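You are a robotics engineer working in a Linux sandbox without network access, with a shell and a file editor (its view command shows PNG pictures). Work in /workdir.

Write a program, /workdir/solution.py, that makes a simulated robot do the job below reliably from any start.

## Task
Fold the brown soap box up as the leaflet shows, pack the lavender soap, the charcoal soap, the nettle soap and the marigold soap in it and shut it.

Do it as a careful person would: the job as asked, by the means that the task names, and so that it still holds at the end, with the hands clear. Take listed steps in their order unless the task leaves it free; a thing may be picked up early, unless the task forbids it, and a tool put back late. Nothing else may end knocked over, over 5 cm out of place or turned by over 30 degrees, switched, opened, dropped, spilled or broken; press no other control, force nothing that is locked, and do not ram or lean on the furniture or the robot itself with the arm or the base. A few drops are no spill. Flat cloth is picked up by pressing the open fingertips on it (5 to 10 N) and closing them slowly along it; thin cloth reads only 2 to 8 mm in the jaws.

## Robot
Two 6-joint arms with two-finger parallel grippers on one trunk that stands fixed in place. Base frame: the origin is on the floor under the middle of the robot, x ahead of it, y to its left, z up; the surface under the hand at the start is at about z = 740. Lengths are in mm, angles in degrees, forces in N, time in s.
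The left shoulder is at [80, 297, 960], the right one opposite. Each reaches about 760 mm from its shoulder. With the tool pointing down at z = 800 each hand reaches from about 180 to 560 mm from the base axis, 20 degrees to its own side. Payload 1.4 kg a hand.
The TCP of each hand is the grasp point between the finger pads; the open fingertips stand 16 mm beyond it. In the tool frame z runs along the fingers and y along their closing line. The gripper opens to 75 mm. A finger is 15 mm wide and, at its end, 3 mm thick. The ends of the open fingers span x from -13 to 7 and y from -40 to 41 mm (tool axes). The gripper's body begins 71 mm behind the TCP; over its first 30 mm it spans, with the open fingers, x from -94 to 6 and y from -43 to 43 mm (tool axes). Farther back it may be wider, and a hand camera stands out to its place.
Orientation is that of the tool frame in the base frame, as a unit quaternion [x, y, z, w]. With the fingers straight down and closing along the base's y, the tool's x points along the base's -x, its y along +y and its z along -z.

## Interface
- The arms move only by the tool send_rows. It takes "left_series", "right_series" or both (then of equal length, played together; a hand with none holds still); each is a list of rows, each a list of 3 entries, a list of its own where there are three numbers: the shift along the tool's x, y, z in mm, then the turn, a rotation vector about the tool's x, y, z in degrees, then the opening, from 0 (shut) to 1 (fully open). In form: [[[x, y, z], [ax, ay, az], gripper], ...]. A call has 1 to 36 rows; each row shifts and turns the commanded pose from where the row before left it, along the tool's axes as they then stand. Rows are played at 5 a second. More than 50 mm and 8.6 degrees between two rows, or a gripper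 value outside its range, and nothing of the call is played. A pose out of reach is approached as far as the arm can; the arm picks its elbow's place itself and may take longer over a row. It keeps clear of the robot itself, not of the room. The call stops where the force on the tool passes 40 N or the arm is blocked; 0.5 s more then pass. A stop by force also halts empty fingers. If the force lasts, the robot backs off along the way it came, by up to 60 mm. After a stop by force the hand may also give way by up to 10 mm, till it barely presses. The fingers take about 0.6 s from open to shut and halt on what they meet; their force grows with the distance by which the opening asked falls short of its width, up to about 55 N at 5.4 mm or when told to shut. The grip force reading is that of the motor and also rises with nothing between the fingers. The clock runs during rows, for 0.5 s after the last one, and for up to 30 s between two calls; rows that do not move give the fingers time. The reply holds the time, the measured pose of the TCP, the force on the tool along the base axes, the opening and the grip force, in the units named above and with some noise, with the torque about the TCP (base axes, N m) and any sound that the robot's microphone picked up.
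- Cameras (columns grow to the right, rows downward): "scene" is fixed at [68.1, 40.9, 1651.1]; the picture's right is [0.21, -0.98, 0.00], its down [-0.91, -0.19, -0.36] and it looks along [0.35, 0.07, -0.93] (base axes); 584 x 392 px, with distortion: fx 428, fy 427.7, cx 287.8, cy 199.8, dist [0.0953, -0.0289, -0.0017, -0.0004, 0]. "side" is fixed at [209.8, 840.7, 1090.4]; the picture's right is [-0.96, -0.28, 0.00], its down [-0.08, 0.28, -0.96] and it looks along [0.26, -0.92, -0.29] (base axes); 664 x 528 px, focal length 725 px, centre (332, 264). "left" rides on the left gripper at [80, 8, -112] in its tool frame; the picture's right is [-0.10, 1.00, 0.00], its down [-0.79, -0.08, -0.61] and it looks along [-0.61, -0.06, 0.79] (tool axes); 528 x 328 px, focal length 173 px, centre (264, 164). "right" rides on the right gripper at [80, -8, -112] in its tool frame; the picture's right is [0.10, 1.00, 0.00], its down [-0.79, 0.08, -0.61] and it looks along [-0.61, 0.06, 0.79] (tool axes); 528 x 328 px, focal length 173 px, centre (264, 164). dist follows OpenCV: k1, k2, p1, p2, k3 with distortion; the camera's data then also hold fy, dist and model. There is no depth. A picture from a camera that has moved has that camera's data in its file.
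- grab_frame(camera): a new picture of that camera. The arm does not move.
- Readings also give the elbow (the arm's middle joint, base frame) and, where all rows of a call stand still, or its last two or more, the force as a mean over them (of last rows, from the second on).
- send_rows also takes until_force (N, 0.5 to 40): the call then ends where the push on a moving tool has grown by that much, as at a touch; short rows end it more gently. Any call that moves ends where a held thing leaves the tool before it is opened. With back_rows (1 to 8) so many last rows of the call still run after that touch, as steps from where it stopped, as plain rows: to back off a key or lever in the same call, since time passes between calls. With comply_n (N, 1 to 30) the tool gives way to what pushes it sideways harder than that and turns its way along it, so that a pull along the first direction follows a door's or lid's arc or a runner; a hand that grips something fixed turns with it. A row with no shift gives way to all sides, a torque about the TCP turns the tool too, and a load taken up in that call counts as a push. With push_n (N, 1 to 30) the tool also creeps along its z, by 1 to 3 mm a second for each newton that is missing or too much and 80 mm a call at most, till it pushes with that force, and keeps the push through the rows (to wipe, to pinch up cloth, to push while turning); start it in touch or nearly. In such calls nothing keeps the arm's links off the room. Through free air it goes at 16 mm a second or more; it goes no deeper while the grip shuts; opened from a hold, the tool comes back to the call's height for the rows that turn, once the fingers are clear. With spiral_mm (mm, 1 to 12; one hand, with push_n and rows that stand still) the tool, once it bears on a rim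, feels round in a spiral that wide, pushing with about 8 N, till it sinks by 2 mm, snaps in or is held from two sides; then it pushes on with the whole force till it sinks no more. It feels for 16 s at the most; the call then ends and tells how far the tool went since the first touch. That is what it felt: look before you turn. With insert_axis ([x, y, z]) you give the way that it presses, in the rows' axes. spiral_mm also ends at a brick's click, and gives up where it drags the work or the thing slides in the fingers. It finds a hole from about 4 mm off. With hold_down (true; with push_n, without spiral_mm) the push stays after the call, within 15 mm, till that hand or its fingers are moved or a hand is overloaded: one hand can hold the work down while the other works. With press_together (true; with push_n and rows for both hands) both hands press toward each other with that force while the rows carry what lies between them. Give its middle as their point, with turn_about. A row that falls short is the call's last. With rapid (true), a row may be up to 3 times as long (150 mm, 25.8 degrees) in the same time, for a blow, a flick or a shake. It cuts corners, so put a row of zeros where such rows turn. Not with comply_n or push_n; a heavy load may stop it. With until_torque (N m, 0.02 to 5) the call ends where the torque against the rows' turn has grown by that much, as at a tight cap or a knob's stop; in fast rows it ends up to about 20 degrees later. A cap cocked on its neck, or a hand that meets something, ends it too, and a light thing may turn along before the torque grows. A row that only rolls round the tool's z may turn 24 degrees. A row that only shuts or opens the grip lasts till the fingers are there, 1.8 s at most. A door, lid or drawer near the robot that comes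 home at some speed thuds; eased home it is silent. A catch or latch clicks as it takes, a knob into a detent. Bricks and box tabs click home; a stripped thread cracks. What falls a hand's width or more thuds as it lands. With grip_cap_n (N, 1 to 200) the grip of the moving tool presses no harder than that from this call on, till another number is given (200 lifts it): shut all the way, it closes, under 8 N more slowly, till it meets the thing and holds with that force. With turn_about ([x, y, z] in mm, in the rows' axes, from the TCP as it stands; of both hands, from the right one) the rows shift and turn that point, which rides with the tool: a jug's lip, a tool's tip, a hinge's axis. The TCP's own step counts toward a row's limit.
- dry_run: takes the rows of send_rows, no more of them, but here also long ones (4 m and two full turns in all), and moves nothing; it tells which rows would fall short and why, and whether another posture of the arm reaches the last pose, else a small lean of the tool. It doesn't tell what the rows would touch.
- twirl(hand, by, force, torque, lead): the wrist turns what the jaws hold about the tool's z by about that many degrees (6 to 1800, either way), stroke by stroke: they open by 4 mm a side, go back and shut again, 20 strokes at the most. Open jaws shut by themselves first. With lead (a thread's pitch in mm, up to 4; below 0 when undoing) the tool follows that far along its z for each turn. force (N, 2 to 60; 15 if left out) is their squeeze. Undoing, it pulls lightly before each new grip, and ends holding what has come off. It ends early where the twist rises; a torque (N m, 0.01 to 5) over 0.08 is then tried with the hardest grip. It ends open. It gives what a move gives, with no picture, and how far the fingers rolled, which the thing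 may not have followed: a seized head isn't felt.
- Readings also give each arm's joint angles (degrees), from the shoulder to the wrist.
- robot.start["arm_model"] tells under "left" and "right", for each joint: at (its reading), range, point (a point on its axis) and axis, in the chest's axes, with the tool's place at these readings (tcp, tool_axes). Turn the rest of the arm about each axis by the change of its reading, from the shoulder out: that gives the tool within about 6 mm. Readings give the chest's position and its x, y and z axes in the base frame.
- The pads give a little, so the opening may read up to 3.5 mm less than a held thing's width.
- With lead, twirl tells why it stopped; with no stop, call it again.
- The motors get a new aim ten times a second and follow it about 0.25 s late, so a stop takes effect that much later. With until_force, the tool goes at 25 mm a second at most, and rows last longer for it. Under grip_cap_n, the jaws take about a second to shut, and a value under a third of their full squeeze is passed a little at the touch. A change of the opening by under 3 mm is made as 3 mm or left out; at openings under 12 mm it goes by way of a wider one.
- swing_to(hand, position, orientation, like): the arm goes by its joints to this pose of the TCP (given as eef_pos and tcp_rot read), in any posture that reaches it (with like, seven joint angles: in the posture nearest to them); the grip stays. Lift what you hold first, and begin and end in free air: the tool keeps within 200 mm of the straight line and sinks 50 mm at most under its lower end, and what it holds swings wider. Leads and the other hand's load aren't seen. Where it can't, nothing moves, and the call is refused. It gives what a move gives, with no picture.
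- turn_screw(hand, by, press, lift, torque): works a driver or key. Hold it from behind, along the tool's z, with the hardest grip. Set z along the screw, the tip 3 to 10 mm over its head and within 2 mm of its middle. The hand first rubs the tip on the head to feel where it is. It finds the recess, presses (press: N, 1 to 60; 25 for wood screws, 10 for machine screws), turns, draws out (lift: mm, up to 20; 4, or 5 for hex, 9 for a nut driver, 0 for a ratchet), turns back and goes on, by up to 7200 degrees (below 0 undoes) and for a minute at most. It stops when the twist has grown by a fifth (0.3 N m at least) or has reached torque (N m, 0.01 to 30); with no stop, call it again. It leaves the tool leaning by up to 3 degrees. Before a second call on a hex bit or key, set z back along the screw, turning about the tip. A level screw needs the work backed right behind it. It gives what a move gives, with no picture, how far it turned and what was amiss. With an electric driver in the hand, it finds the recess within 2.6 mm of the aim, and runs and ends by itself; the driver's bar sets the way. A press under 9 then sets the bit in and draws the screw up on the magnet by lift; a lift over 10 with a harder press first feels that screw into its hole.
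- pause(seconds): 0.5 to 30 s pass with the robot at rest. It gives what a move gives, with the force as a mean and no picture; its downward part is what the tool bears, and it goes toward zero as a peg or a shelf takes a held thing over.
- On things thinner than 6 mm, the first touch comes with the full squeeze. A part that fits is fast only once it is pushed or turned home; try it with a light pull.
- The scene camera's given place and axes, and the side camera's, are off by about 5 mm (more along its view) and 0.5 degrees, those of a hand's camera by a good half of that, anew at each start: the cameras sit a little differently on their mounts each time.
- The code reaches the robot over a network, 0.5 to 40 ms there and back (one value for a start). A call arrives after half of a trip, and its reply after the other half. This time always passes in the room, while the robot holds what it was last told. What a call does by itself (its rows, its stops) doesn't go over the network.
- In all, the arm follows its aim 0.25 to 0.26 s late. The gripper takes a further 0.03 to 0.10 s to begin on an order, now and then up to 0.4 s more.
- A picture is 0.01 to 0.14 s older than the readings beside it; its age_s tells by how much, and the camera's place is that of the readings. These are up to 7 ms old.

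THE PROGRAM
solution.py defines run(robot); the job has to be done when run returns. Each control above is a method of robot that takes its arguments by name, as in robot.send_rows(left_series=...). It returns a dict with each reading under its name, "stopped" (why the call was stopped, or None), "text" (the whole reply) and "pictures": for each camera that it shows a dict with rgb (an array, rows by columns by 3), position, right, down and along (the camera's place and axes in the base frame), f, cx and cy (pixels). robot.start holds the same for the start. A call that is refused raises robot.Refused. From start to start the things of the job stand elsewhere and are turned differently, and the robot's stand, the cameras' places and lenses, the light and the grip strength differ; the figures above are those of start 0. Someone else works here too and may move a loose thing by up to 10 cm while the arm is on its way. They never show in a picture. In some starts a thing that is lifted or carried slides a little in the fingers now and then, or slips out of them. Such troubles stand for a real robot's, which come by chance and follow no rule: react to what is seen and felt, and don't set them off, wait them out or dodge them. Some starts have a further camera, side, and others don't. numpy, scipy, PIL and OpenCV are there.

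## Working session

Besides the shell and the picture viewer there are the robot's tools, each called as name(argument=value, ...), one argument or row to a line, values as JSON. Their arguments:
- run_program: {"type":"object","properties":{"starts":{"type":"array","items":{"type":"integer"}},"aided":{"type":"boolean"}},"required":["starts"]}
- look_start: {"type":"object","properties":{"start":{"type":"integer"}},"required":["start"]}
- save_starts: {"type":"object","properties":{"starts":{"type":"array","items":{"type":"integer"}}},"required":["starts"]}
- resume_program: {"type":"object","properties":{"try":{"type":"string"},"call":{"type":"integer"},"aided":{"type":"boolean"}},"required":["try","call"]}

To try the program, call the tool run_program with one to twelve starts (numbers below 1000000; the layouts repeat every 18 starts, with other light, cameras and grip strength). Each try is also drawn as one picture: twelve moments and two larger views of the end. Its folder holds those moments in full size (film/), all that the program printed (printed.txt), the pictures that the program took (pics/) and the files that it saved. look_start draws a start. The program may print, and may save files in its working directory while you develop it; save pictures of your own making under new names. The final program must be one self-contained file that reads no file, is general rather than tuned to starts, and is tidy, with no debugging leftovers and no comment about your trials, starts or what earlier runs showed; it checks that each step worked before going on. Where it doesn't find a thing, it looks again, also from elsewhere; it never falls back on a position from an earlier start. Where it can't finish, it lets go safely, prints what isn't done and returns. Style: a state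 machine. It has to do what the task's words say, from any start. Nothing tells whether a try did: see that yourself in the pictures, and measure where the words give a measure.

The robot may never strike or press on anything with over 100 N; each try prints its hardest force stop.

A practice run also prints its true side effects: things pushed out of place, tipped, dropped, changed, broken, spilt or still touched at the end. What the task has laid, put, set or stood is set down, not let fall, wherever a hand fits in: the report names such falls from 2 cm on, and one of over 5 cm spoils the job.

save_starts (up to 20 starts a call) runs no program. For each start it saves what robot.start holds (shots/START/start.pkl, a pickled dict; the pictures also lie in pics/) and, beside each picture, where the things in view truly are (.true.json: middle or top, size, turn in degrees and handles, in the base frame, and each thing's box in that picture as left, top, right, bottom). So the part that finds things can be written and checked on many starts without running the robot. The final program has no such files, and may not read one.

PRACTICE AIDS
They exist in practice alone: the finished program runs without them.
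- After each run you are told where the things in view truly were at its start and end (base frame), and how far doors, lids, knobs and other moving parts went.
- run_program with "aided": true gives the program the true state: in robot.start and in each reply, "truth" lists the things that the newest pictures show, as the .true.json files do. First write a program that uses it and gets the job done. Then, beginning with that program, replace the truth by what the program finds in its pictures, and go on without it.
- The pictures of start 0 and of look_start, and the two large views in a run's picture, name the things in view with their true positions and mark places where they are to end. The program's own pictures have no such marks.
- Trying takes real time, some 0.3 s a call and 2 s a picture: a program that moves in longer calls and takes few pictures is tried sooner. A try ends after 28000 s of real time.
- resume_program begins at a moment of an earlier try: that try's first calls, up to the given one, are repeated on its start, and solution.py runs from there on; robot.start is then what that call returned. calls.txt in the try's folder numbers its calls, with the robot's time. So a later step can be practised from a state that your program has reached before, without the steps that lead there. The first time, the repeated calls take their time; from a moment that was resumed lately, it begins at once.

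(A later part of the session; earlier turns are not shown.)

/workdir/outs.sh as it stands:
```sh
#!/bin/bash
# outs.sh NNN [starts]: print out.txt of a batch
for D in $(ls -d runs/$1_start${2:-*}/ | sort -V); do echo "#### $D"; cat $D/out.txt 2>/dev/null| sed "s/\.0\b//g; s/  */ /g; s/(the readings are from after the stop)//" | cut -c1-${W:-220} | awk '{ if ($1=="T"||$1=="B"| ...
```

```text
truly, at the end (base frame, mm): brown soap box middle [357.0, 37.0, 741.0], turned -90.0 degrees; lavender soap middle [392.0, 81.0, 755.0], turned -90.0 degrees; brown soap box inside top [359.0, 37.0, 743.0], turned -90.0 degrees; charcoal soap middle [330.0, 80.0, 755.0], turned -90.0 degrees; nettle soap middle [393.0, -7.0, 755.0], turned -90.0 degrees; marigold soap middle [336.0, -4.0, 755.0], turned 86.0 degrees; gift crate middle [458.0, 450.0, 756.0], turned -90.0 degrees; brown soap box left side middle [357.0, 129.0, 761.0], turned to 89.4 degrees (shut 90.0, open 0.0); brown soap box left lid wing middle [361.0, 125.0, 763.0], turned to 87.1 degrees (shut 90.0, open 0.0); brown soap box left front ear middle [286.0, 104.0, 761.0], turned to 89.5 degrees (shut 90.0, open 0.0); brown soap box left back ear middle [428.0, 106.0, 761.0], turned to 89.7 degrees (shut 90.0, open 0.0); brown soap box right side middle [357.0, -55.0, 761.0], turned to 89.9 degrees (shut 90.0, open 0.0); brown soap box right lid wing middle [361.0, -51.0, 763.0], turned to 87.2 degrees (shut 90.0, open 0.0); brown soap box wall top middle [286.0, 37.0, 781.0], turned to 88.8 degrees (shut 90.0, open 0.0); brown soap box inner wall middle [290.0, 37.0, 762.0], turned to 90.2 degrees (shut 90.0, open 0.0); brown soap box front wall middle [283.0, 37.0, 761.0], turned to 89.2 degrees (shut 90.0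, open 0.0)
truly, parts that move: brown soap box left front ear turns from 90 (shut) to 0 (open) degrees: 0 at the start, -36.7 to 160.6 on the way, 89.5 at the end; brown soap box wall top turns from 90 (shut) to 0 (open) degrees: -0 at the start, -1.5 to 102.8 on the way, 88.8 at the end; brown soap box inner wall turns from 90 (shut) to 0 (open) degrees: -0 at the start, -2.1 to 105.8 on the way, 90.2 at the end; brown soap box front wall turns from 90 (shut) to 0 (open) degrees: -0 at the start, -0 to 90.7 on the way, 89.2 at the end; brown soap box left side turns from 90 (shut) to 0 (open) degrees: 0 at the start, 0 to 149.5 on the way, 89.4 at the end; brown soap box right front ear turns from 90 (shut) to 0 (open) degrees: 0 at the start, -78.9 to 160.6 on the way, 89.5 at the end; brown soap box right side turns from 90 (shut) to 0 (open) degrees: 0 at the start, 0 to 161 on the way, 89.9 at the end; brown soap box left back ear turns from 90 (shut) to 0 (open) degrees: 0 at the start, -36.7 to 172.1 on the way, 89.7 at the end

start 104: the program ran to its end; ended at 1190 s after 758 calls; force stops 2, the hardest at 40 N; side effects: none; picture: runs/099_start104/film.png
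truly, at the start (base frame, mm): brown soap box middle [372.0, -44.0, 741.0], turned -82.0 degrees; lavender soap middle [393.0, 221.0, 752.0], turned -177.0 degrees; brown soap box inside top [374.0, -44.0, 743.0], turned -82.0 degrees; charcoal soap middle [570.0, 206.0, 752.0], turned -120.0 degrees; nettle soap middle [306.0, -292.0, 752.0], turned 117.0 degrees; marigold soap middle [553.0, -248.0, 752.0], turned -21.0 degrees; brown soap box left side middle [357.0, 66.0, 741.0], turned to 0.0 degrees (shut 90.0, open 0.0); brown soap box right front ear middle [293.0, -166.0, 741.0], turned to 0.0 degrees (shut 90.0, open 0.0); brown soap box left front ear middle [263.0, 53.0, 741.0], turned to 0.0 degrees (shut 90.0, open 0.0); brown soap box right side middle [387.0, -154.0, 741.0], turned to 0.0 degrees (shut 90.0, open 0.0); brown soap box front wall middle [279.0, -56.0, 741.0], turned to -0.0 degrees (shut 90.0, open 0.0); brown soap box wall top middle [256.0, -60.0, 741.0], turned to -0.0 degrees (shut 90.0, open 0.0); brown soap box inner wall middle [234.0, -63.0, 741.0], turned to -0.0 degrees (shut 90.0, open 0.0); brown soap box left back ear middle [449.0, 79.0, 741.0], turned to 0.0 degrees (shut 90.0, open 0.0); brown soap box right back ear middle [479.0, -141.0, 741.0], turned to 0.0 degrees (shut 90.0, open 0.0); brown soap box back wall middle [465.0, -31.0, 741.0], turned to -0.0 degrees (shut 90.0, open 0.0)
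truly, at the end (base frame, mm): brown soap box middle [349.0, -13.0, 741.0], turned -88.0 degrees; lavender soap middle [381.0, 32.0, 755.0], turned 92.0 degrees; brown soap box inside top [350.0, -13.0, 743.0], turned -88.0 degrees; charcoal soap middle [322.0, 28.0, 755.0], turned -88.0 degrees; nettle soap middle [385.0, -55.0, 755.0], turned -88.0 degrees; marigold soap middle [324.0, -59.0, 755.0], turned 92.0 degrees; gift crate middle [408.0, 400.0, 756.0], turned -90.0 degrees; brown soap box right side middle [352.0, -104.0, 761.0], turned to 89.3 degrees (shut 90.0, open 0.0); brown soap box right lid wing middle [356.0, -100.0, 765.0], turned to 87.0 degrees (shut 90.0, open 0.0); brown soap box right front ear middle [280.0, -83.0, 761.0], turned to 89.5 degrees (shut 90.0, open 0.0); brown soap box left side middle [345.0, 79.0, 761.0], turned to 89.4 degrees (shut 90.0, open 0.0); brown soap box left lid wing middle [350.0, 75.0, 765.0], turned to 87.0 degrees (shut 90.0, open 0.0); brown soap box left front ear middle [275.0, 52.0, 761.0], turned to 89.5 degrees (shut 90.0, open 0.0); brown soap box left back ear middle [417.0, 59.0, 761.0], turned to 89.3 degrees (shut 90.0, open 0.0); brown soap box wall top middle [278.0, -15.0, 781.0], turned to 86.1 degrees (shut 90.0, open 0.0); brown soap box lid flap middle [286.0, -15.0, 763.0], turned to 86.1 degrees (shut 90.0, open 0.0)
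truly, parts that move: brown soap box left side turns from 90 (shut) to 0 (open) degrees: 0 at the start, 0 to 150.6 on the way, 89.4 at the end; brown soap box right front ear turns from 90 (shut) to 0 (open) degrees: 0 at the start, -28 to 161.8 on the way, 89.5 at the end; brown soap box left front ear turns from 90 (shut) to 0 (open) degrees: 0 at the start, -41.1 to 162 on the way, 89.5 at the end; brown soap box right side turns from 90 (shut) to 0 (open) degrees: 0 at the start, 0 to 146.9 on the way, 89.3 at the end; brown soap box front wall turns from 90 (shut) to 0 (open) degrees: -0 at the start, -0 to 91.6 on the way, 89.2 at the end; brown soap box wall top turns from 90 (shut) to 0 (open) degrees: -0 at the start, -0.5 to 97.6 on the way, 86.1 at the end; brown soap box inner wall turns from 90 (shut) to 0 (open) degrees: -0 at the start, -1.7 to 118.2 on the way, 92.9 at the end; brown soap box left back ear turns from 90 (shut) to 0 (open) degrees: 0 at the start, -41 to 172 on the way, 89.3 at the end

start 106: the program ran to its end; ended at 1095 s after 757 calls; force stops 0; side effects: none; picture: runs/099_start106/film.png
truly, at the start (base frame, mm): brown soap box middle [312.0, -43.0, 741.0], turned -79.0 degrees; lavender soap middle [293.0, 192.0, 752.0], turned -60.0 degrees; brown soap box inside top [313.0, -43.0, 743.0], turned -79.0 degrees; charcoal soap middle [437.0, 135.0, 752.0], turned -161.0 degrees; nettle soap middle [385.0, -369.0, 752.0], turned 152.0 degrees; marigold soap middle [402.0, -275.0, 752.0], turned 67.0 degrees; brown soap box right side middle [332.0, -152.0, 741.0], turned to 0.0 degrees (shut 90.0, open 0.0); brown soap box right front ear middle [239.0, -170.0, 741.0], turned to 0.0 degrees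 (shut 90.0, open 0.0); brown soap box right back ear middle [424.0, -135.0, 741.0], turned to 0.0 degrees (shut 90.0, open 0.0); brown soap box left side middle [291.0, 66.0, 741.0], turned to 0.0 degrees (shut 90.0, open 0.0); brown soap box left front ear middle [197.0, 48.0, 741.0], turned to 0.0 degrees (shut 90.0, open 0.0); brown soap box front wall middle [219.0, -61.0, 741.0], turned to -0.0 degrees (shut 90.0, open 0.0); brown soap box left back ear middle [382.0, 83.0, 741.0], turned to 0.0 degrees (shut 90.0, open 0.0); brown soap box wall top middle [197.0, -65.0, 741.0], turned to 0.0 degrees (shut 90.0, open 0.0); brown soap box back wall middle [404.0, -26.0, 741.0], turned to -0.0 degrees (shut 90.0, open 0.0); brown soap box right lid wing middle [512.0, -108.0, 741.0], turned to 0.0 degrees (shut 90.0, open 0.0)
truly, at the end (base frame, mm): brown soap box middle [347.0, -4.0, 741.0], turned -89.0 degrees; lavender soap middle [380.0, 37.0, 755.0], turned -89.0 degrees; brown soap box inside top [349.0, -4.0, 743.0], turned -89.0 degrees; charcoal soap middle [324.0, 32.0, 755.0], turned 86.0 degrees; nettle soap middle [384.0, -50.0, 755.0], turned -89.0 degrees; marigold soap middle [324.0, -52.0, 755.0], turned 91.0 degrees; gift crate middle [308.0, 350.0, 756.0], turned -90.0 degrees; brown soap box right side middle [349.0, -96.0, 761.0], turned to 89.3 degrees (shut 90.0, open 0.0); brown soap box right lid wing middle [352.0, -92.0, 763.0], turned to 87.1 degrees (shut 90.0, open 0.0); brown soap box left side middle [345.0, 87.0, 761.0], turned to 89.5 degrees (shut 90.0, open 0.0); brown soap box left lid wing middle [349.0, 84.0, 763.0], turned to 87.1 degrees (shut 90.0, open 0.0); brown soap box right front ear middle [277.0, -73.0,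 761.0], turned to 89.5 degrees (shut 90.0, open 0.0); brown soap box left front ear middle [275.0, 62.0, 761.0], turned to 89.5 degrees (shut 90.0, open 0.0); brown soap box right back ear middle [419.0, -72.0, 761.0], turned to 89.9 degrees (shut 90.0, open 0.0); brown soap box left back ear middle [416.0, 66.0, 761.0], turned to 92.5 degrees (shut 90.0, open 0.0); brown soap box wall top middle [276.0, -5.0, 781.0], turned to 84.6 degrees (shut 90.0, open 0.0)
truly, parts that move: brown soap box right side turns from 90 (shut) to 0 (open) degrees: 0 at the start, 0 to 150.3 on the way, 89.3 at the end; brown soap box right front ear turns from 90 (shut) to 0 (open) degrees: 0 at the start, -39.6 to 163.1 on the way, 89.5 at the end; brown soap box right back ear turns from 90 (shut) to 0 (open) degrees: 0 at the start, -39.5 to 172 on the way, 89.9 at the end; brown soap box left side turns from 90 (shut) to 0 (open) degrees: 0 at the start, 0 to 152.4 on the way, 89.5 at the end; brown soap box left front ear turns from 90 (shut) to 0 (open) degrees: 0 at the start, -47.2 to 161.6 on the way, 89.5 at the end; brown soap box front wall turns from 90 (shut) to 0 (open) degrees: -0 at the start, -11.4 to 91.6 on the way, 89.2 at the end; brown soap box left back ear turns from 90 (shut) to 0 (open) degrees: 0 at the start, -47.2 to 172 on the way, 92.5 at the end; brown soap box wall top turns from 90 (shut) to 0 (open) degrees: 0 at the start, 0 to 96.3 on the way, 84.6 at the end

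start 107: the program ran to its end; ended at 1142 s after 703 calls; force stops 0; side effects: none; picture: runs/099_start107/film.png
truly, at the start (base frame, mm): brown soap box middle [475.0, -24.0, 741.0], turned -86.0 degrees; lavender soap middle [366.0, 171.0, 752.0], turned 121.0 degrees; brown soap box inside top [477.0, -24.0, 743.0], turned -86.0 degrees; charcoal soap middle [590.0, 177.0, 752.0], turned 156.0 degrees; nettle soap middle [520.0, -225.0, 752.0], turned 0.0 degrees; marigold soap middle [517.0, -344.0, 752.0], turned 93.0 degrees; brown soap box left front ear middle [373.0, 80.0, 741.0], turned to 0.0 degrees (shut 90.0, open 0.0); brown soap box inner wall middle [337.0, -34.0, 741.0], turned to 0.0 degrees (shut 90.0, open 0.0); brown soap box wall top middle [359.0, -32.0, 741.0], turned to 0.0 degrees (shut 90.0, open 0.0); brown soap box front wall middle [382.0, -31.0, 741.0], turned to -0.0 degrees (shut 90.0, open 0.0); brown soap box left side middle [467.0, 87.0, 741.0], turned to 0.0 degrees (shut 90.0, open 0.0); brown soap box right front ear middle [388.0, -142.0, 741.0], turned to 0.0 degrees (shut 90.0, open 0.0); brown soap box left back ear middle [560.0, 93.0, 741.0], turned to 0.0 degrees (shut 90.0, open 0.0); brown soap box right side middle [483.0, -135.0, 741.0], turned to 0.0 degrees (shut 90.0, open 0.0); brown soap box back wall middle [569.0, -18.0, 741.0], turned to -0.0 degrees (shut 90.0, open 0.0); gift crate middle [458.0, 400.0, 756.0], turned -90.0 degrees
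truly, at the end (base frame, mm): brown soap box middle [345.0, -27.0, 741.0], turned -89.0 degrees; lavender soap middle [380.0, 16.0, 755.0], turned 91.0 degrees; brown soap box inside top [347.0, -27.0, 743.0], turned -89.0 degrees; charcoal soap middle [321.0, 14.0, 755.0], turned 91.0 degrees; nettle soap middle [380.0, -70.0, 755.0], turned 91.0 degrees; marigold soap middle [321.0, -74.0, 755.0], turned -90.0 degrees; gift crate middle [458.0, 400.0, 756.0], turned -90.0 degrees; brown soap box right side middle [347.0, -119.0, 761.0], turned to 89.9 degrees (shut 90.0, open 0.0); brown soap box right lid wing middle [352.0, -115.0, 763.0], turned to 87.2 degrees (shut 90.0, open 0.0); brown soap box right front ear middle [275.0, -96.0, 761.0], turned to 89.5 degrees (shut 90.0, open 0.0); brown soap box right back ear middle [417.0, -95.0, 761.0], turned to 89.3 degrees (shut 90.0, open 0.0); brown soap box left side middle [344.0, 64.0, 761.0], turned to 89.9 degrees (shut 90.0, open 0.0); brown soap box left lid wing middle [349.0, 61.0, 763.0], turned to 87.2 degrees (shut 90.0, open 0.0); brown soap box left front ear middle [273.0, 39.0, 761.0], turned to 89.5 degrees (shut 90.0, open 0.0); brown soap box wall top middle [274.0, -28.0, 781.0], turned to 87.1 degrees (shut 90.0, open 0.0); brown soap box lid middle [352.0, -27.0, 777.0], turned to 95.6 degrees (shut 90.0, open 0.0)
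truly, parts that move: brown soap box left front ear turns from 90 (shut) to 0 (open) degrees: 0 at the start, -51.2 to 160 on the way, 89.5 at the end; brown soap box inner wall turns from 90 (shut) to 0 (open) degrees: 0 at the start, -0.8 to 115.5 on the way, 91.9 at the end; brown soap box wall top turns from 90 (shut) to 0 (open) degrees: 0 at the start, -0.6 to 98.6 on the way, 87.1 at the end; brown soap box front wall turns from 90 (shut) to 0 (open) degrees: -0 at the start, -0 to 91.2 on the way, 89.2 at the end; brown soap box left side turns from 90 (shut) to 0 (open) degrees: 0 at the start, 0 to 153.6 on the way, 89.9 at the end; brown soap box right front ear turns from 90 (shut) to 0 (open) degrees: 0 at the start, -69.3 to 160.1 on the way, 89.5 at the end; brown soap box left back ear turns from 90 (shut) to 0 (open) degrees: 0 at the start, -51.1 to 172.1 on the way, 89.3 at the end; brown soap box right side turns from 90 (shut) to 0 (open) degrees: 0 at the start, 0 to 159.1 on the way, 89.9 at the end
```

```bash
cd /workdir && ./outs.sh 099 | cut -c1-220 | head -300
```

```text
#### runs/099_start90/

survey 326,97,9 edge 175 room [148. 614.] stations [331. 395. 362.]
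off [1.5 0.6 0.6]
 > carry_soap 45 lavender left (344,279,16) ->(350,310) (0, 0, 0) T 326,97,9 
 > raise_side 72 left T 325,97,9 
 > raise_side 102 left T 325,97,9 LS=84 LFE=-34 LBE=-34 
 > raise_side 142 right T 326,96,9 RS=88 RFE=-37 RBE=-37 
 > shift_box 180 331 T 329,61,1 
 > fold_ear 197 left 1 T 329,61,1 LBE=94 
 > fold_ear 219 right 1 T 328,60,-0 RBE=95 
 > tip_tray 241 T 330,61,-0 B=8 
 > raise_back 261 T 330,61,-0 B=36 LW=7 
 > shift_box 279 395 T 393,59,1 
 > fold_ear 292 left -1 T 392,63,1 LFE=82 ERR FL-14
 > fold_ear 307 right -1 T 393,60,3 FL=-18 RFE=84 ERR 4,-1,0 
 > pry_front 323 T 400,58,1 F=27 T=10 
 > knead_front 340 T 399,59,-0 F=45 T=38 
 > roll_front 362
 ! 384 ['heard: click, click'] T 402,62,-2 F=89 T=88 I=91 LS=91 LFE=90 RS=90 RFE=90 RBE=86 ERR LW-13
 > seat_front 393 T 402,62,-2 ERR LW-13
 > shift_box 407 362 T 362,63,1 ERR LW-13
 > carry_soap 424 lavender left (350,310,0) ->(399,106) (0, 180, 0)
 l 432 -13,248,11 tip -14,247,9 rot 0,0,0 F 1,0,0 w0 
 r 432 -76,-392,175 tip -73,-391,179 rot 0,0,0 F 1,0,0 w74.6 
## TROUBLE 435 packing the lavender soap is not in the fingers T 362,63,1 
 > carry_soap 450 lavender left (301,355,1) ->(398,106) (0, 180, 0) T 362,63,1 
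 > carry_soap 475 charcoal left (445,307,-86) ->(338,105) (0, 180, 0) T 362,63,1 
 > carry_soap 501 nettle right (278,-134,46) ->(399,20) (0, 0, 0) T 362,63,1 
 > carry_soap 528 marigold right (429,-130,-64) ->(338,19) (0, 0, 0) T 362,63,1 
 > fold_flap 554 T 365,61,-0 B=40 FL=62 RBE=90 
 > fold_wing 582 left T 365,61,-0 L=20 LW=56 
 > fold_wing 612 right T 365,61,-0 L=25 FL=49 RW=55 
 > lower_lid 638 T 352,63,-1 B=86 L=71 LW=88 RW=89 
 > tuck_flap 659 T 350,64,-1 L=94 FL=86 ERR LW-23
END 691 t 1064.2 real 1611.69 clicks 2
#### runs/099_start93/

survey 343,-73,22 edge 140 room [148. 628.] stations [345. 395. 362.]
off [ 1.7 2.4 -0.7]
 > carry_soap 51 lavender left (304,156,-30) ->(510,210) (0, 0, 6)
 > carry_soap 78 charcoal left (426,136,-68) ->(510,290) (0, 0, 6) T 343,-73,22 
 > turn_blank 109 T 343,-19,5 
 > raise_side 128 left T 343,-18,5 
 > raise_side 153 left T 343,-18,5 LS=86 LFE=-37 LBE=-37 
 > raise_side 189 right T 343,-19,5 RS=86 RFE=-37 RBE=-37 
 > fold_ear 228 left 1 T 342,-18,5 LBE=94 
 > fold_ear 250 right 1 T 342,-19,5 RBE=96 
 > tip_tray 273 T 343,-20,5 B=7 
 > shift_box 294 335 T 333,-0,-1 
 > tip_tray 310 T 334,-2,-1 B=12 
 > raise_back 331 T 333,-2,-1 B=34 RW=8 
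 > shift_box 349 395 T 394,-0,-1 
 > fold_ear 364 left -1 T 392,4,1 LS=86 LFE=82 
 > fold_ear 381 right -1 T 390,-3,0 RFE=82 
 > pry_front 397 T 391,-5,2 
 > pry_front 414 T 395,-4,0 F=25 T=8 RBE=91 
 > knead_front 431 T 394,-5,0 F=42 T=47 RS=83 
 > roll_front 456
 ! 475 ['heard: click, click'] T 395,-8,2 F=89 T=88 I=91 LS=89 LFE=90 RS=89 RFE=90 
 > seat_front 487 T 395,-8,2 
 > shift_box 505 362 T 361,0,-1 
 > carry_soap 529 lavender left (510,210,-0) ->(397,43) (0, 180, 6) T 361,0,-1 
 > carry_soap 564 charcoal left (510,287,0) ->(336,43) (0, 180, 6) T 361,0,-1 
 > carry_soap 599 nettle right (541,-259,-42) ->(396,-43) (0, 0, 6) T 361,0,-1 
 > carry_soap 634 marigold right (304,-332,44) ->(336,-42) (0, 0, 0) T 361,0,-1 
 > fold_flap 661 T 364,-3,-2 FL=60 
 > fold_wing 687 left T 363,-3,-2 L=22 FL=55 LW=56 
 > fold_wing 716 right T 363,-3,-2 FL=46 RW=55 
 > lower_lid 738 T 353,-3,-2 B=89 L=72 LW=86 RW=87 
 > tuck_flap 761 T 351,-6,-3 L=92 FL=84 
END 795 t 1162 real 1737.51 clicks 2
#### runs/099_start94/

survey 310,-66,4 edge 160 room [148. 603.] stations [320. 395. 362.]
off [ 0.6 -0.1 0. ]
 > carry_soap 51 nettle right (302,-235,-15) ->(305,-275) (0, 0, 0) T 310,-66,4 
 > raise_side 81 left T 310,-68,4 LS=5 
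 > raise_side 109 left T 310,-68,4 LS=87 LFE=-38 LBE=-38 
 > raise_side 143 right T 310,-68,4 RS=82 RFE=-24 RBE=-24 
 > shift_box 182 320 T 321,-3,0 
 > fold_ear 196 left 1 T 321,-2,0 LBE=95 
 > fold_ear 219 right 1 T 321,-3,0 RBE=94 
 > tip_tray 241 T 324,-4,0 B=7 
 > raise_back 262 T 324,-4,0 B=35 RW=8 
 > shift_box 280 395 T 394,1,0 
 > fold_ear 297 left -1 T 392,6,0 LFE=82 
 > fold_ear 312 right -1 T 393,5,1 RFE=83 
 > pry_front 328 T 398,5,-1 RBE=90 
 > pry_front 345 T 402,4,1 ERR T+14
 > pry_front 362 T 405,4,-1 F=26 T=17 
 > knead_front 379 T 405,5,-2 F=42 T=43 
 > roll_front 402
 ! 423 ['heard: click, click'] T 406,7,-4 F=89 T=86 I=93 LS=90 LFE=90 RS=89 RFE=90 
 > seat_front 435 T 406,7,-4 
 > shift_box 450 362 T 363,-2,0 
 > carry_soap 472 lavender left (283,220,-52) ->(400,42) (0, 180, 0) T 363,-2,0 LBE=86 
 > carry_soap 505 charcoal left (524,231,-60) ->(339,42) (0, 180, 6) T 363,-2,0 
 > carry_soap 536 nettle right (306,-275,0) ->(399,-45) (0, 0, 0) T 363,-2,0 
 > carry_soap 570 marigold right (410,-318,-84) ->(339,-44) (0, 0, 0) T 363,-2,0 
 > fold_flap 598 T 364,-0,1 FL=58 
 > fold_wing 626 left T 364,-0,1 L=24 LW=55 
 > fold_wing 654 right T 364,-0,1 L=20 FL=52 RW=55 
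 > lower_lid 674 T 351,-1,0 B=89 L=73 LW=87 RW=86 
 > tuck_flap 697 T 350,-3,0 L=92 FL=88 ERR RW-35
END 731 t 1139.2 real 1736.9 clicks 2
#### runs/099_start95/

survey 434,-65,11 edge 265 room [225. 722.] stations [360. 443. 362.]
off [ 1.2 -0.4 -0. ] T 434,-65,11 
 > raise_side 50 left T 433,-65,11 LS=85 LFE=-26 LBE=-26 
 > raise_side 89 right T 433,-64,11 RS=82 RFE=-17 RBE=-17 
 > shift_box 127 360 T 360,-12,-0 
 > fold_ear 141 left 1 T 360,-11,-0 LBE=94 
 > fold_ear 163 right 1 T 359,-13,-0 RBE=93 
 > tip_tray 185 T 361,-13,-0 B=7 
 > tip_tray 206 T 363,-12,-0 B=13 
 > raise_back 226 T 362,-13,-1 B=34 RW=8 
 > shift_box 244 443 T 441,-9,-0 
 > fold_ear 260 left -1 T 441,-6,-1 FL=-18 LFE=83 
 > fold_ear 276 right -1 T 441,-10,-0 RFE=83 
 > pry_front 291 T 444,-11,2 
 > pry_front 308 T 448,-10,-0 F=22 T=31 
 > knead_front 325 T 447,-11,-0 F=37 T=50 
 > roll_front 348
 ! 373 ['heard: click, click'] T 449,-14,2 F=89 T=85 I=94 FL=-20 LS=89 LFE=90 RS=89 RFE=90 
 > seat_front 382 T 449,-14,2 ERR LW-16
 > shift_box 396 362 T 364,-9,-0 LW=-14 
 > carry_soap 413 lavender left (448,185,69) ->(401,33) (0, 180, 0) T 364,-9,-0 LBE=88 LW=0 ERR LW-14
 > shove_soap 437 charcoal T 364,-9,-0 
 > shove_soap 449 charcoal T 364,-9,-0 
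 > carry_soap 462 charcoal left (526,203,-94) ->(341,34) (0, 180, 0) T 364,-9,-0 
 > carry_soap 489 nettle right (461,-408,-24) ->(400,-52) (0, 0, 0) T 364,-9,-0 
 > carry_soap 516 marigold right (562,-291,53) ->(340,-52) (0, 0, 18)
 l 526 -78,338,175 tip -74,336,175 rot 0,0,0 F 1,0,0 w75 
 r 526 200,-279,11 tip 200,-278,9 rot 0,0,0 F 0,0,-1 w0 
## TROUBLE 529 packing the marigold soap is not in the fingers
 ! 534 ['right hand out of reach, : row 4 (row 4: joint 4 at its end (1 is at the shoulder); short by 18 mm and 0 degrees)'] T 364,-9,-0 
 > carry_soap 544 marigold right (480,-340,54) ->(340,-52) (0, 0, 0) T 364,-9,-0 
 > fold_flap 569 T 366,-7,1 B=40 FL=60 
 > fold_wing 597 left T 366,-7,1 L=22 LW=55 
 > fold_wing 623 right T 366,-7,1 FL=58 RW=56 
 > lower_lid 646 T 354,-8,1 B=87 L=69 FL=54 LW=86 RW=86 
 > tuck_flap 667 T 352,-10,-0 L=92 FL=87 ERR RW-23
END 699 t 1085.8 real 1589.93 clicks 2
#### runs/099_start97/

survey 481,57,-84 edge 155 room [148. 603.] stations [320. 395. 362.]
off [ 0.6 2.9 -0.1]
 > carry_soap 51 lavender left (310,246,22) ->(350,290) (0, 0, 0)
 > carry_soap 76 marigold right (364,-283,-82) ->(350,-310) (0, 0, 0) T 481,57,-84 
 > turn_blank 109 T 408,52,-64 
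 > turn_blank 129 T 345,39,-46 
 > turn_blank 147 T 331,21,-24 
 > turn_blank 165 T 320,10,-4 
 > raise_side 182 left T 320,12,-4 LS=86 LFE=-37 LBE=-37 
 > raise_side 221 right T 320,12,-4 RS=85 RFE=-35 RBE=-35 
 > fold_ear 261 left 1 T 320,13,-4 LBE=93 
 > fold_ear 283 right 1 T 320,12,-4 RBE=94 
 > tip_tray 307 T 322,13,-5 B=9 
 > raise_back 327 T 322,13,-5 B=35 LW=6 
 > shift_box 345 395 T 394,0,-1 
 > fold_ear 360 left -1 T 393,6,-1 LFE=82 
 > fold_ear 376 right -1 T 390,0,-2 RFE=82 
 > pry_front 392 T 393,-2,-1 F=26 T=12 
 > knead_front 409 T 392,-2,-1 F=36 T=49 
 > roll_front 432
 ! 453 ['heard: click, click'] T 395,-8,1 F=89 T=88 I=90 LS=90 LFE=90 LBE=87 RS=91 RFE=90 
 > seat_front 465 T 395,-8,1 
 > shift_box 482 362 T 360,0,-0 
 > carry_soap 507 lavender left (352,291,-0) ->(398,41) (0, 180, 0) T 360,0,-0 
 > carry_soap 540 charcoal left (455,291,-14) ->(337,42) (0, 180, 0)
 ! 551 ['stopped in row 3 (left hand): the held thing left the tool; ']
 l 551 90,294,65 tip 92,295,59 rot 0,0,0 F 2,-1,1 w29.5 
 r 551 -69,-329,175 tip -68,-326,174 rot 1,0,0 F 0,0,0 w74.5 
## TROUBLE 554 packing stopped in row 3 (left hand): the held thing left the tool; T 360,0,-0 
 > carry_soap 574 charcoal left (452,288,-14) ->(337,42) (0, 180, 0) T 360,0,-0 
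 > shove_soap 610 nettle T 360,0,-0 
 > carry_soap 632 nettle right (285,-258,33) ->(397,-44) (0, 0, 0) T 360,0,-0 
 > carry_soap 663 marigold right (349,-314,-0) ->(337,-44) (0, 0, 0) T 360,0,-0 
 > fold_flap 688 T 361,0,-0 B=38 FL=62 
 > fold_wing 716 left T 361,0,-0 L=24 FL=56 LW=56 
 > fold_wing 744 right T 361,0,-0 RW=55 
 > lower_lid 765 T 351,-1,-0 B=90 L=77 FL=50 LW=88 RW=89 
 > lift_lid 787 T 352,-1,-0 L=72 
 > tuck_flap 800 T 350,-6,-0 L=95 FL=85 ERR LW-31 RW-19
END 834 t 1167.3 real 1840.42 clicks 2
#### runs/099_start98/

survey 430,-35,-0 edge 210 room [170. 710.] stations [360 395 362]
off [-0.3 1.7 -0.2]
 > carry_soap 45 nettle right (462,-238,69) ->(450,-245) (0, 0, 0) T 430,-35,-0 
 > raise_side 73 left T 429,-35,-0 LS=87 LFE=-35 LBE=-35 
 > raise_side 112 right T 429,-34,-0 RS=83 RFE=-21 RBE=-21 
 > shift_box 149 360 T 362,-20,-0 
 > fold_ear 162 left 1 T 361,-18,1 LBE=95 
 > fold_ear 186 right 1 T 360,-19,-0 RBE=94 
 > tip_tray 209 T 361,-19,-0 B=7 
 > shift_box 231 348 T 346,-19,-0 
 > tip_tray 246 T 347,-19,-0 
 > raise_back 267 T 347,-19,-0 B=34 RW=8 
 > shift_box 285 395 T 393,-17,-0 
 > fold_ear 301 left -1 T 389,-10,1 LFE=82 
 > fold_ear 317 right -1 T 387,-15,2 RFE=83 
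 > pry_front 332 T 389,-15,4 F=21 T=34 
 > knead_front 349 T 388,-16,4 F=38 T=49 
 > roll_front 372
 ! 388 ['stopped in row 5 (right hand): the held thing left the tool; ']
 ! 397 ['heard: click, click'] T 388,-17,5 F=89 T=85 I=94 LS=89 LFE=90 RS=89 RFE=90 
 > seat_front 407 T 388,-17,5 T=89 
 > shift_box 424 362 T 361,-19,-0 
 > carry_soap 440 lavender left (279,210,-60) ->(398,23) (0, 180, 0) T 361,-19,-0 LBE=90 
 > carry_soap 467 charcoal left (502,207,-59) ->(337,24) (0, 180, 0) T 361,-19,-0 
 > carry_soap 496 nettle right (453,-244,-0) ->(397,-62) (0, 0, 0) T 361,-19,-0 RBE=90 
 > carry_soap 524 marigold right (356,-228,-68) ->(337,-62) (0, 0, 0)
 ! 535 ['stopped in row 10 (right hand): the held thing left the tool; ']
 l 535 -71,350,175 tip -73,347,183 rot 2,1,-1 F 0,0,1 w74.9 
 r 535 -24,-43,68 tip -15,-130,66 rot 0,0,-81 F -5,-3,1 w8.6 
## TROUBLE 538 packing stopped in row 10 (right hand): the held thing left the tool T 361,-19,-0 
 > carry_soap 552 marigold right (342,-176,-40) ->(337,-62) (0, 0, 0) T 361,-19,-0 
 > fold_flap 575 T 363,-20,-0 B=38 FL=64 
 > fold_wing 600 left T 363,-20,-0 L=22 LW=55 
 > fold_wing 626 right T 363,-20,-0 FL=54 RW=56 
 > lower_lid 648 T 349,-17,-0 B=83 L=64 LW=86 RW=86 
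 > tuck_flap 669 T 347,-18,-0 B=89 L=92 FL=88 ERR LW-19 RW-23
END 701 t 1050 real 1540.63 clicks 2
#### runs/099_start99/

survey 378,39,4 edge 215 room [175. 662.] stations [360 395 362]
off [ 4.4 5.5 -0.2]
 > carry_soap 45 nettle right (363,-170,-34) ->(365,-170) (0, 0, 0) T 378,39,4 
 > raise_side 69 left T 378,36,4 LS=36 
 > raise_side 97 left T 378,36,4 LS=85 LFE=-36 LBE=-36 
 > raise_side 121 right T 378,35,4 RS=86 RFE=-35 RBE=-35 
 > shift_box 160 360 T 360,22,1 
 > fold_ear 174 left 1 T 358,23,1 LBE=94 
 > fold_ear 198 right 1 T 358,22,1 RBE=95 
 > tip_tray 222 T 360,22,1 B=9 
 > raise_back 243 T 360,22,1 B=34 LW=9 
 > shift_box 261 395 T 393,20,-0 
 > fold_ear 276 left -1 T 389,26,1 LFE=81 
 > fold_ear 292 right -1 T 389,19,2 FL=-16 RFE=83 
 > pry_front 308
 ! 317 ['left hand out of reach, : row 12 (row 12: the arm would meet the other arm; short by 5 mm and 1 degrees)']
 l 317 -89,20,60 3,0,1 tip -103,13,50 rot -1,-3,0 F -7,4,-1 w75 
 r 317 15,-37,3 -9,0,-26 tip 13,-40,2 rot 0,0,0 F 6,-1,14 w0 
## TROUBLE 320 raising_front a pose is out of reach
 ! 321 ['right hand out of reach, : row 1 (row 1: the arm would meet the other arm; short by 42 mm and 7 degrees)'] T 354,2,2 F=13 T=20 FL=0 
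 > shift_box 337 395 T 394,19,-0 T=28 
 > knead_front 351 T 393,19,-0 F=37 T=54 
 > roll_front 374
 ! 397 ['heard: click, click'] T 394,23,-1 F=89 T=88 I=91 LS=89 LFE=90 RS=89 RFE=90 
 > seat_front 409 T 394,23,-1 
 > shift_box 425 362 T 361,21,1 
 > carry_soap 441 lavender left (613,246,-58) ->(398,64) (0, 180, 41) T 363,22,-0 LBE=85 
 > carry_soap 469 charcoal left (334,264,32) ->(340,65) (0, 180, 0) T 363,22,-0 
 > carry_soap 494 nettle right (367,-170,-2) ->(398,-21) (0, 0, 0) T 363,22,-0 
 > carry_soap 519 marigold right (564,-202,-94) ->(339,-21) (0, 0, 0)
 ! 529 ['right hand out of reach, : row 10 (row 10: joint 6 at its end (1 is at the shoulder); short by 16 mm and 9 degrees)']
 l 529 -76,308,175 tip -77,306,177 rot 0,0,0 F 0,1,0 w75 
 r 529 -24,-43,68 tip 41,-226,65 rot 1,0,164 F 3,0,-1 w45.3 
## TROUBLE 532 packing a pose is out of reach T 363,22,-0 
 > carry_soap 547 marigold right (418,-202,-94) ->(339,-21) (0, 0, 0)
 ! 559 ['right hand out of reach, : row 9 (row 9: joint 6 at its end (1 is at the shoulder); short by 5 mm and 8 degrees)']
 l 559 -76,308,175 tip -75,306,174 rot 0,0,0 F 1,-1,0 w75 
 r 559 -24,-43,68 tip 14,-188,62 rot 1,1,171 F -2,0,-1 w45.3 
## TROUBLE 562 packing a pose is out of reach T 363,22,-0 
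 > carry_soap 578 marigold right (377,-176,-91) ->(339,-21) (0, 0, 0)
 ! 587 ['right hand out of reach, : row 9 (row 9: joint 6 at its end (1 is at the shoulder); short by 5 mm and 8 degrees)']
 l 587 -76,308,175 tip -75,306,174 rot 0,0,0 F 0,0,1 w75 
 r 587 -24,-43,68 tip -13,-172,63 rot 1,0,176 F 0,0,-1 w45.3 
## TROUBLE 590 packing a pose is out of reach
 ! 592 ["stopped in row 11 (right hand): the force on the tool changed by as much as was asked; the commanded pose now lies on the row's line, as far along as the tool got"] T 363,22,-0 
 > carry_soap 606 marigold right (346,-156,-86) ->(338,-21) (0, 0, 0) T 363,22,-0 
 > fold_flap 629
 l 640 86,42,189 tip 77,24,197 rot -3,0,-2 F 5,1,2 w0 
 r 640 -71,-60,24 0,0,-10 tip -71,-65,24 rot -1,1,-2 F -2,1,13 w8.8 
## TROUBLE 643 folding_flap no card between the fingers T 369,13,-4 B=35 LBE=89 
 > fold_flap 655 T 372,10,-5 B=40 FL=62 
 > fold_wing 680 left T 372,10,-5 L=21 LW=56 
 > fold_wing 709 right T 372,10,-5 L=26 FL=48 RW=55 
 > lower_lid 735 T 362,10,-5 B=88 L=71 LW=87 RW=86 
 > tuck_flap 756 T 360,14,-5 L=93 FL=87 ERR LW-15 RW-19
END 790 t 1166.5 real 1781.8 clicks 2
#### runs/099_start102/

survey 403,58,-38 edge 210 room [170. 666.] stations [360 395 362]
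off [-0.2 -0.6 -0.2]
 > carry_soap 45 lavender left (346,277,50) ->(350,295) (0, 0, 0) T 403,58,-38 
 > turn_blank 68 T 384,40,-14 
 > turn_blank 87 T 380,27,-4 
 > raise_side 102 left T 380,27,-4 LS=85 LFE=-35 LBE=-35 
 > raise_side 141 right T 380,27,-4 RS=86 RFE=-37 RBE=-37 
 > shift_box 178 360 T 361,20,-0 
 > fold_ear 192 left 1 T 360,21,-0 LBE=94 
 > fold_ear 215 right 1 T 360,20,-0 RBE=94 
 > tip_tray 237 T 363,20,-0 B=7 
 > shift_box 258 350 T 347,20,-0 
 > tip_tray 273 T 349,21,-0 
 > raise_back 293 T 349,21,-0 B=34 LW=8 
```

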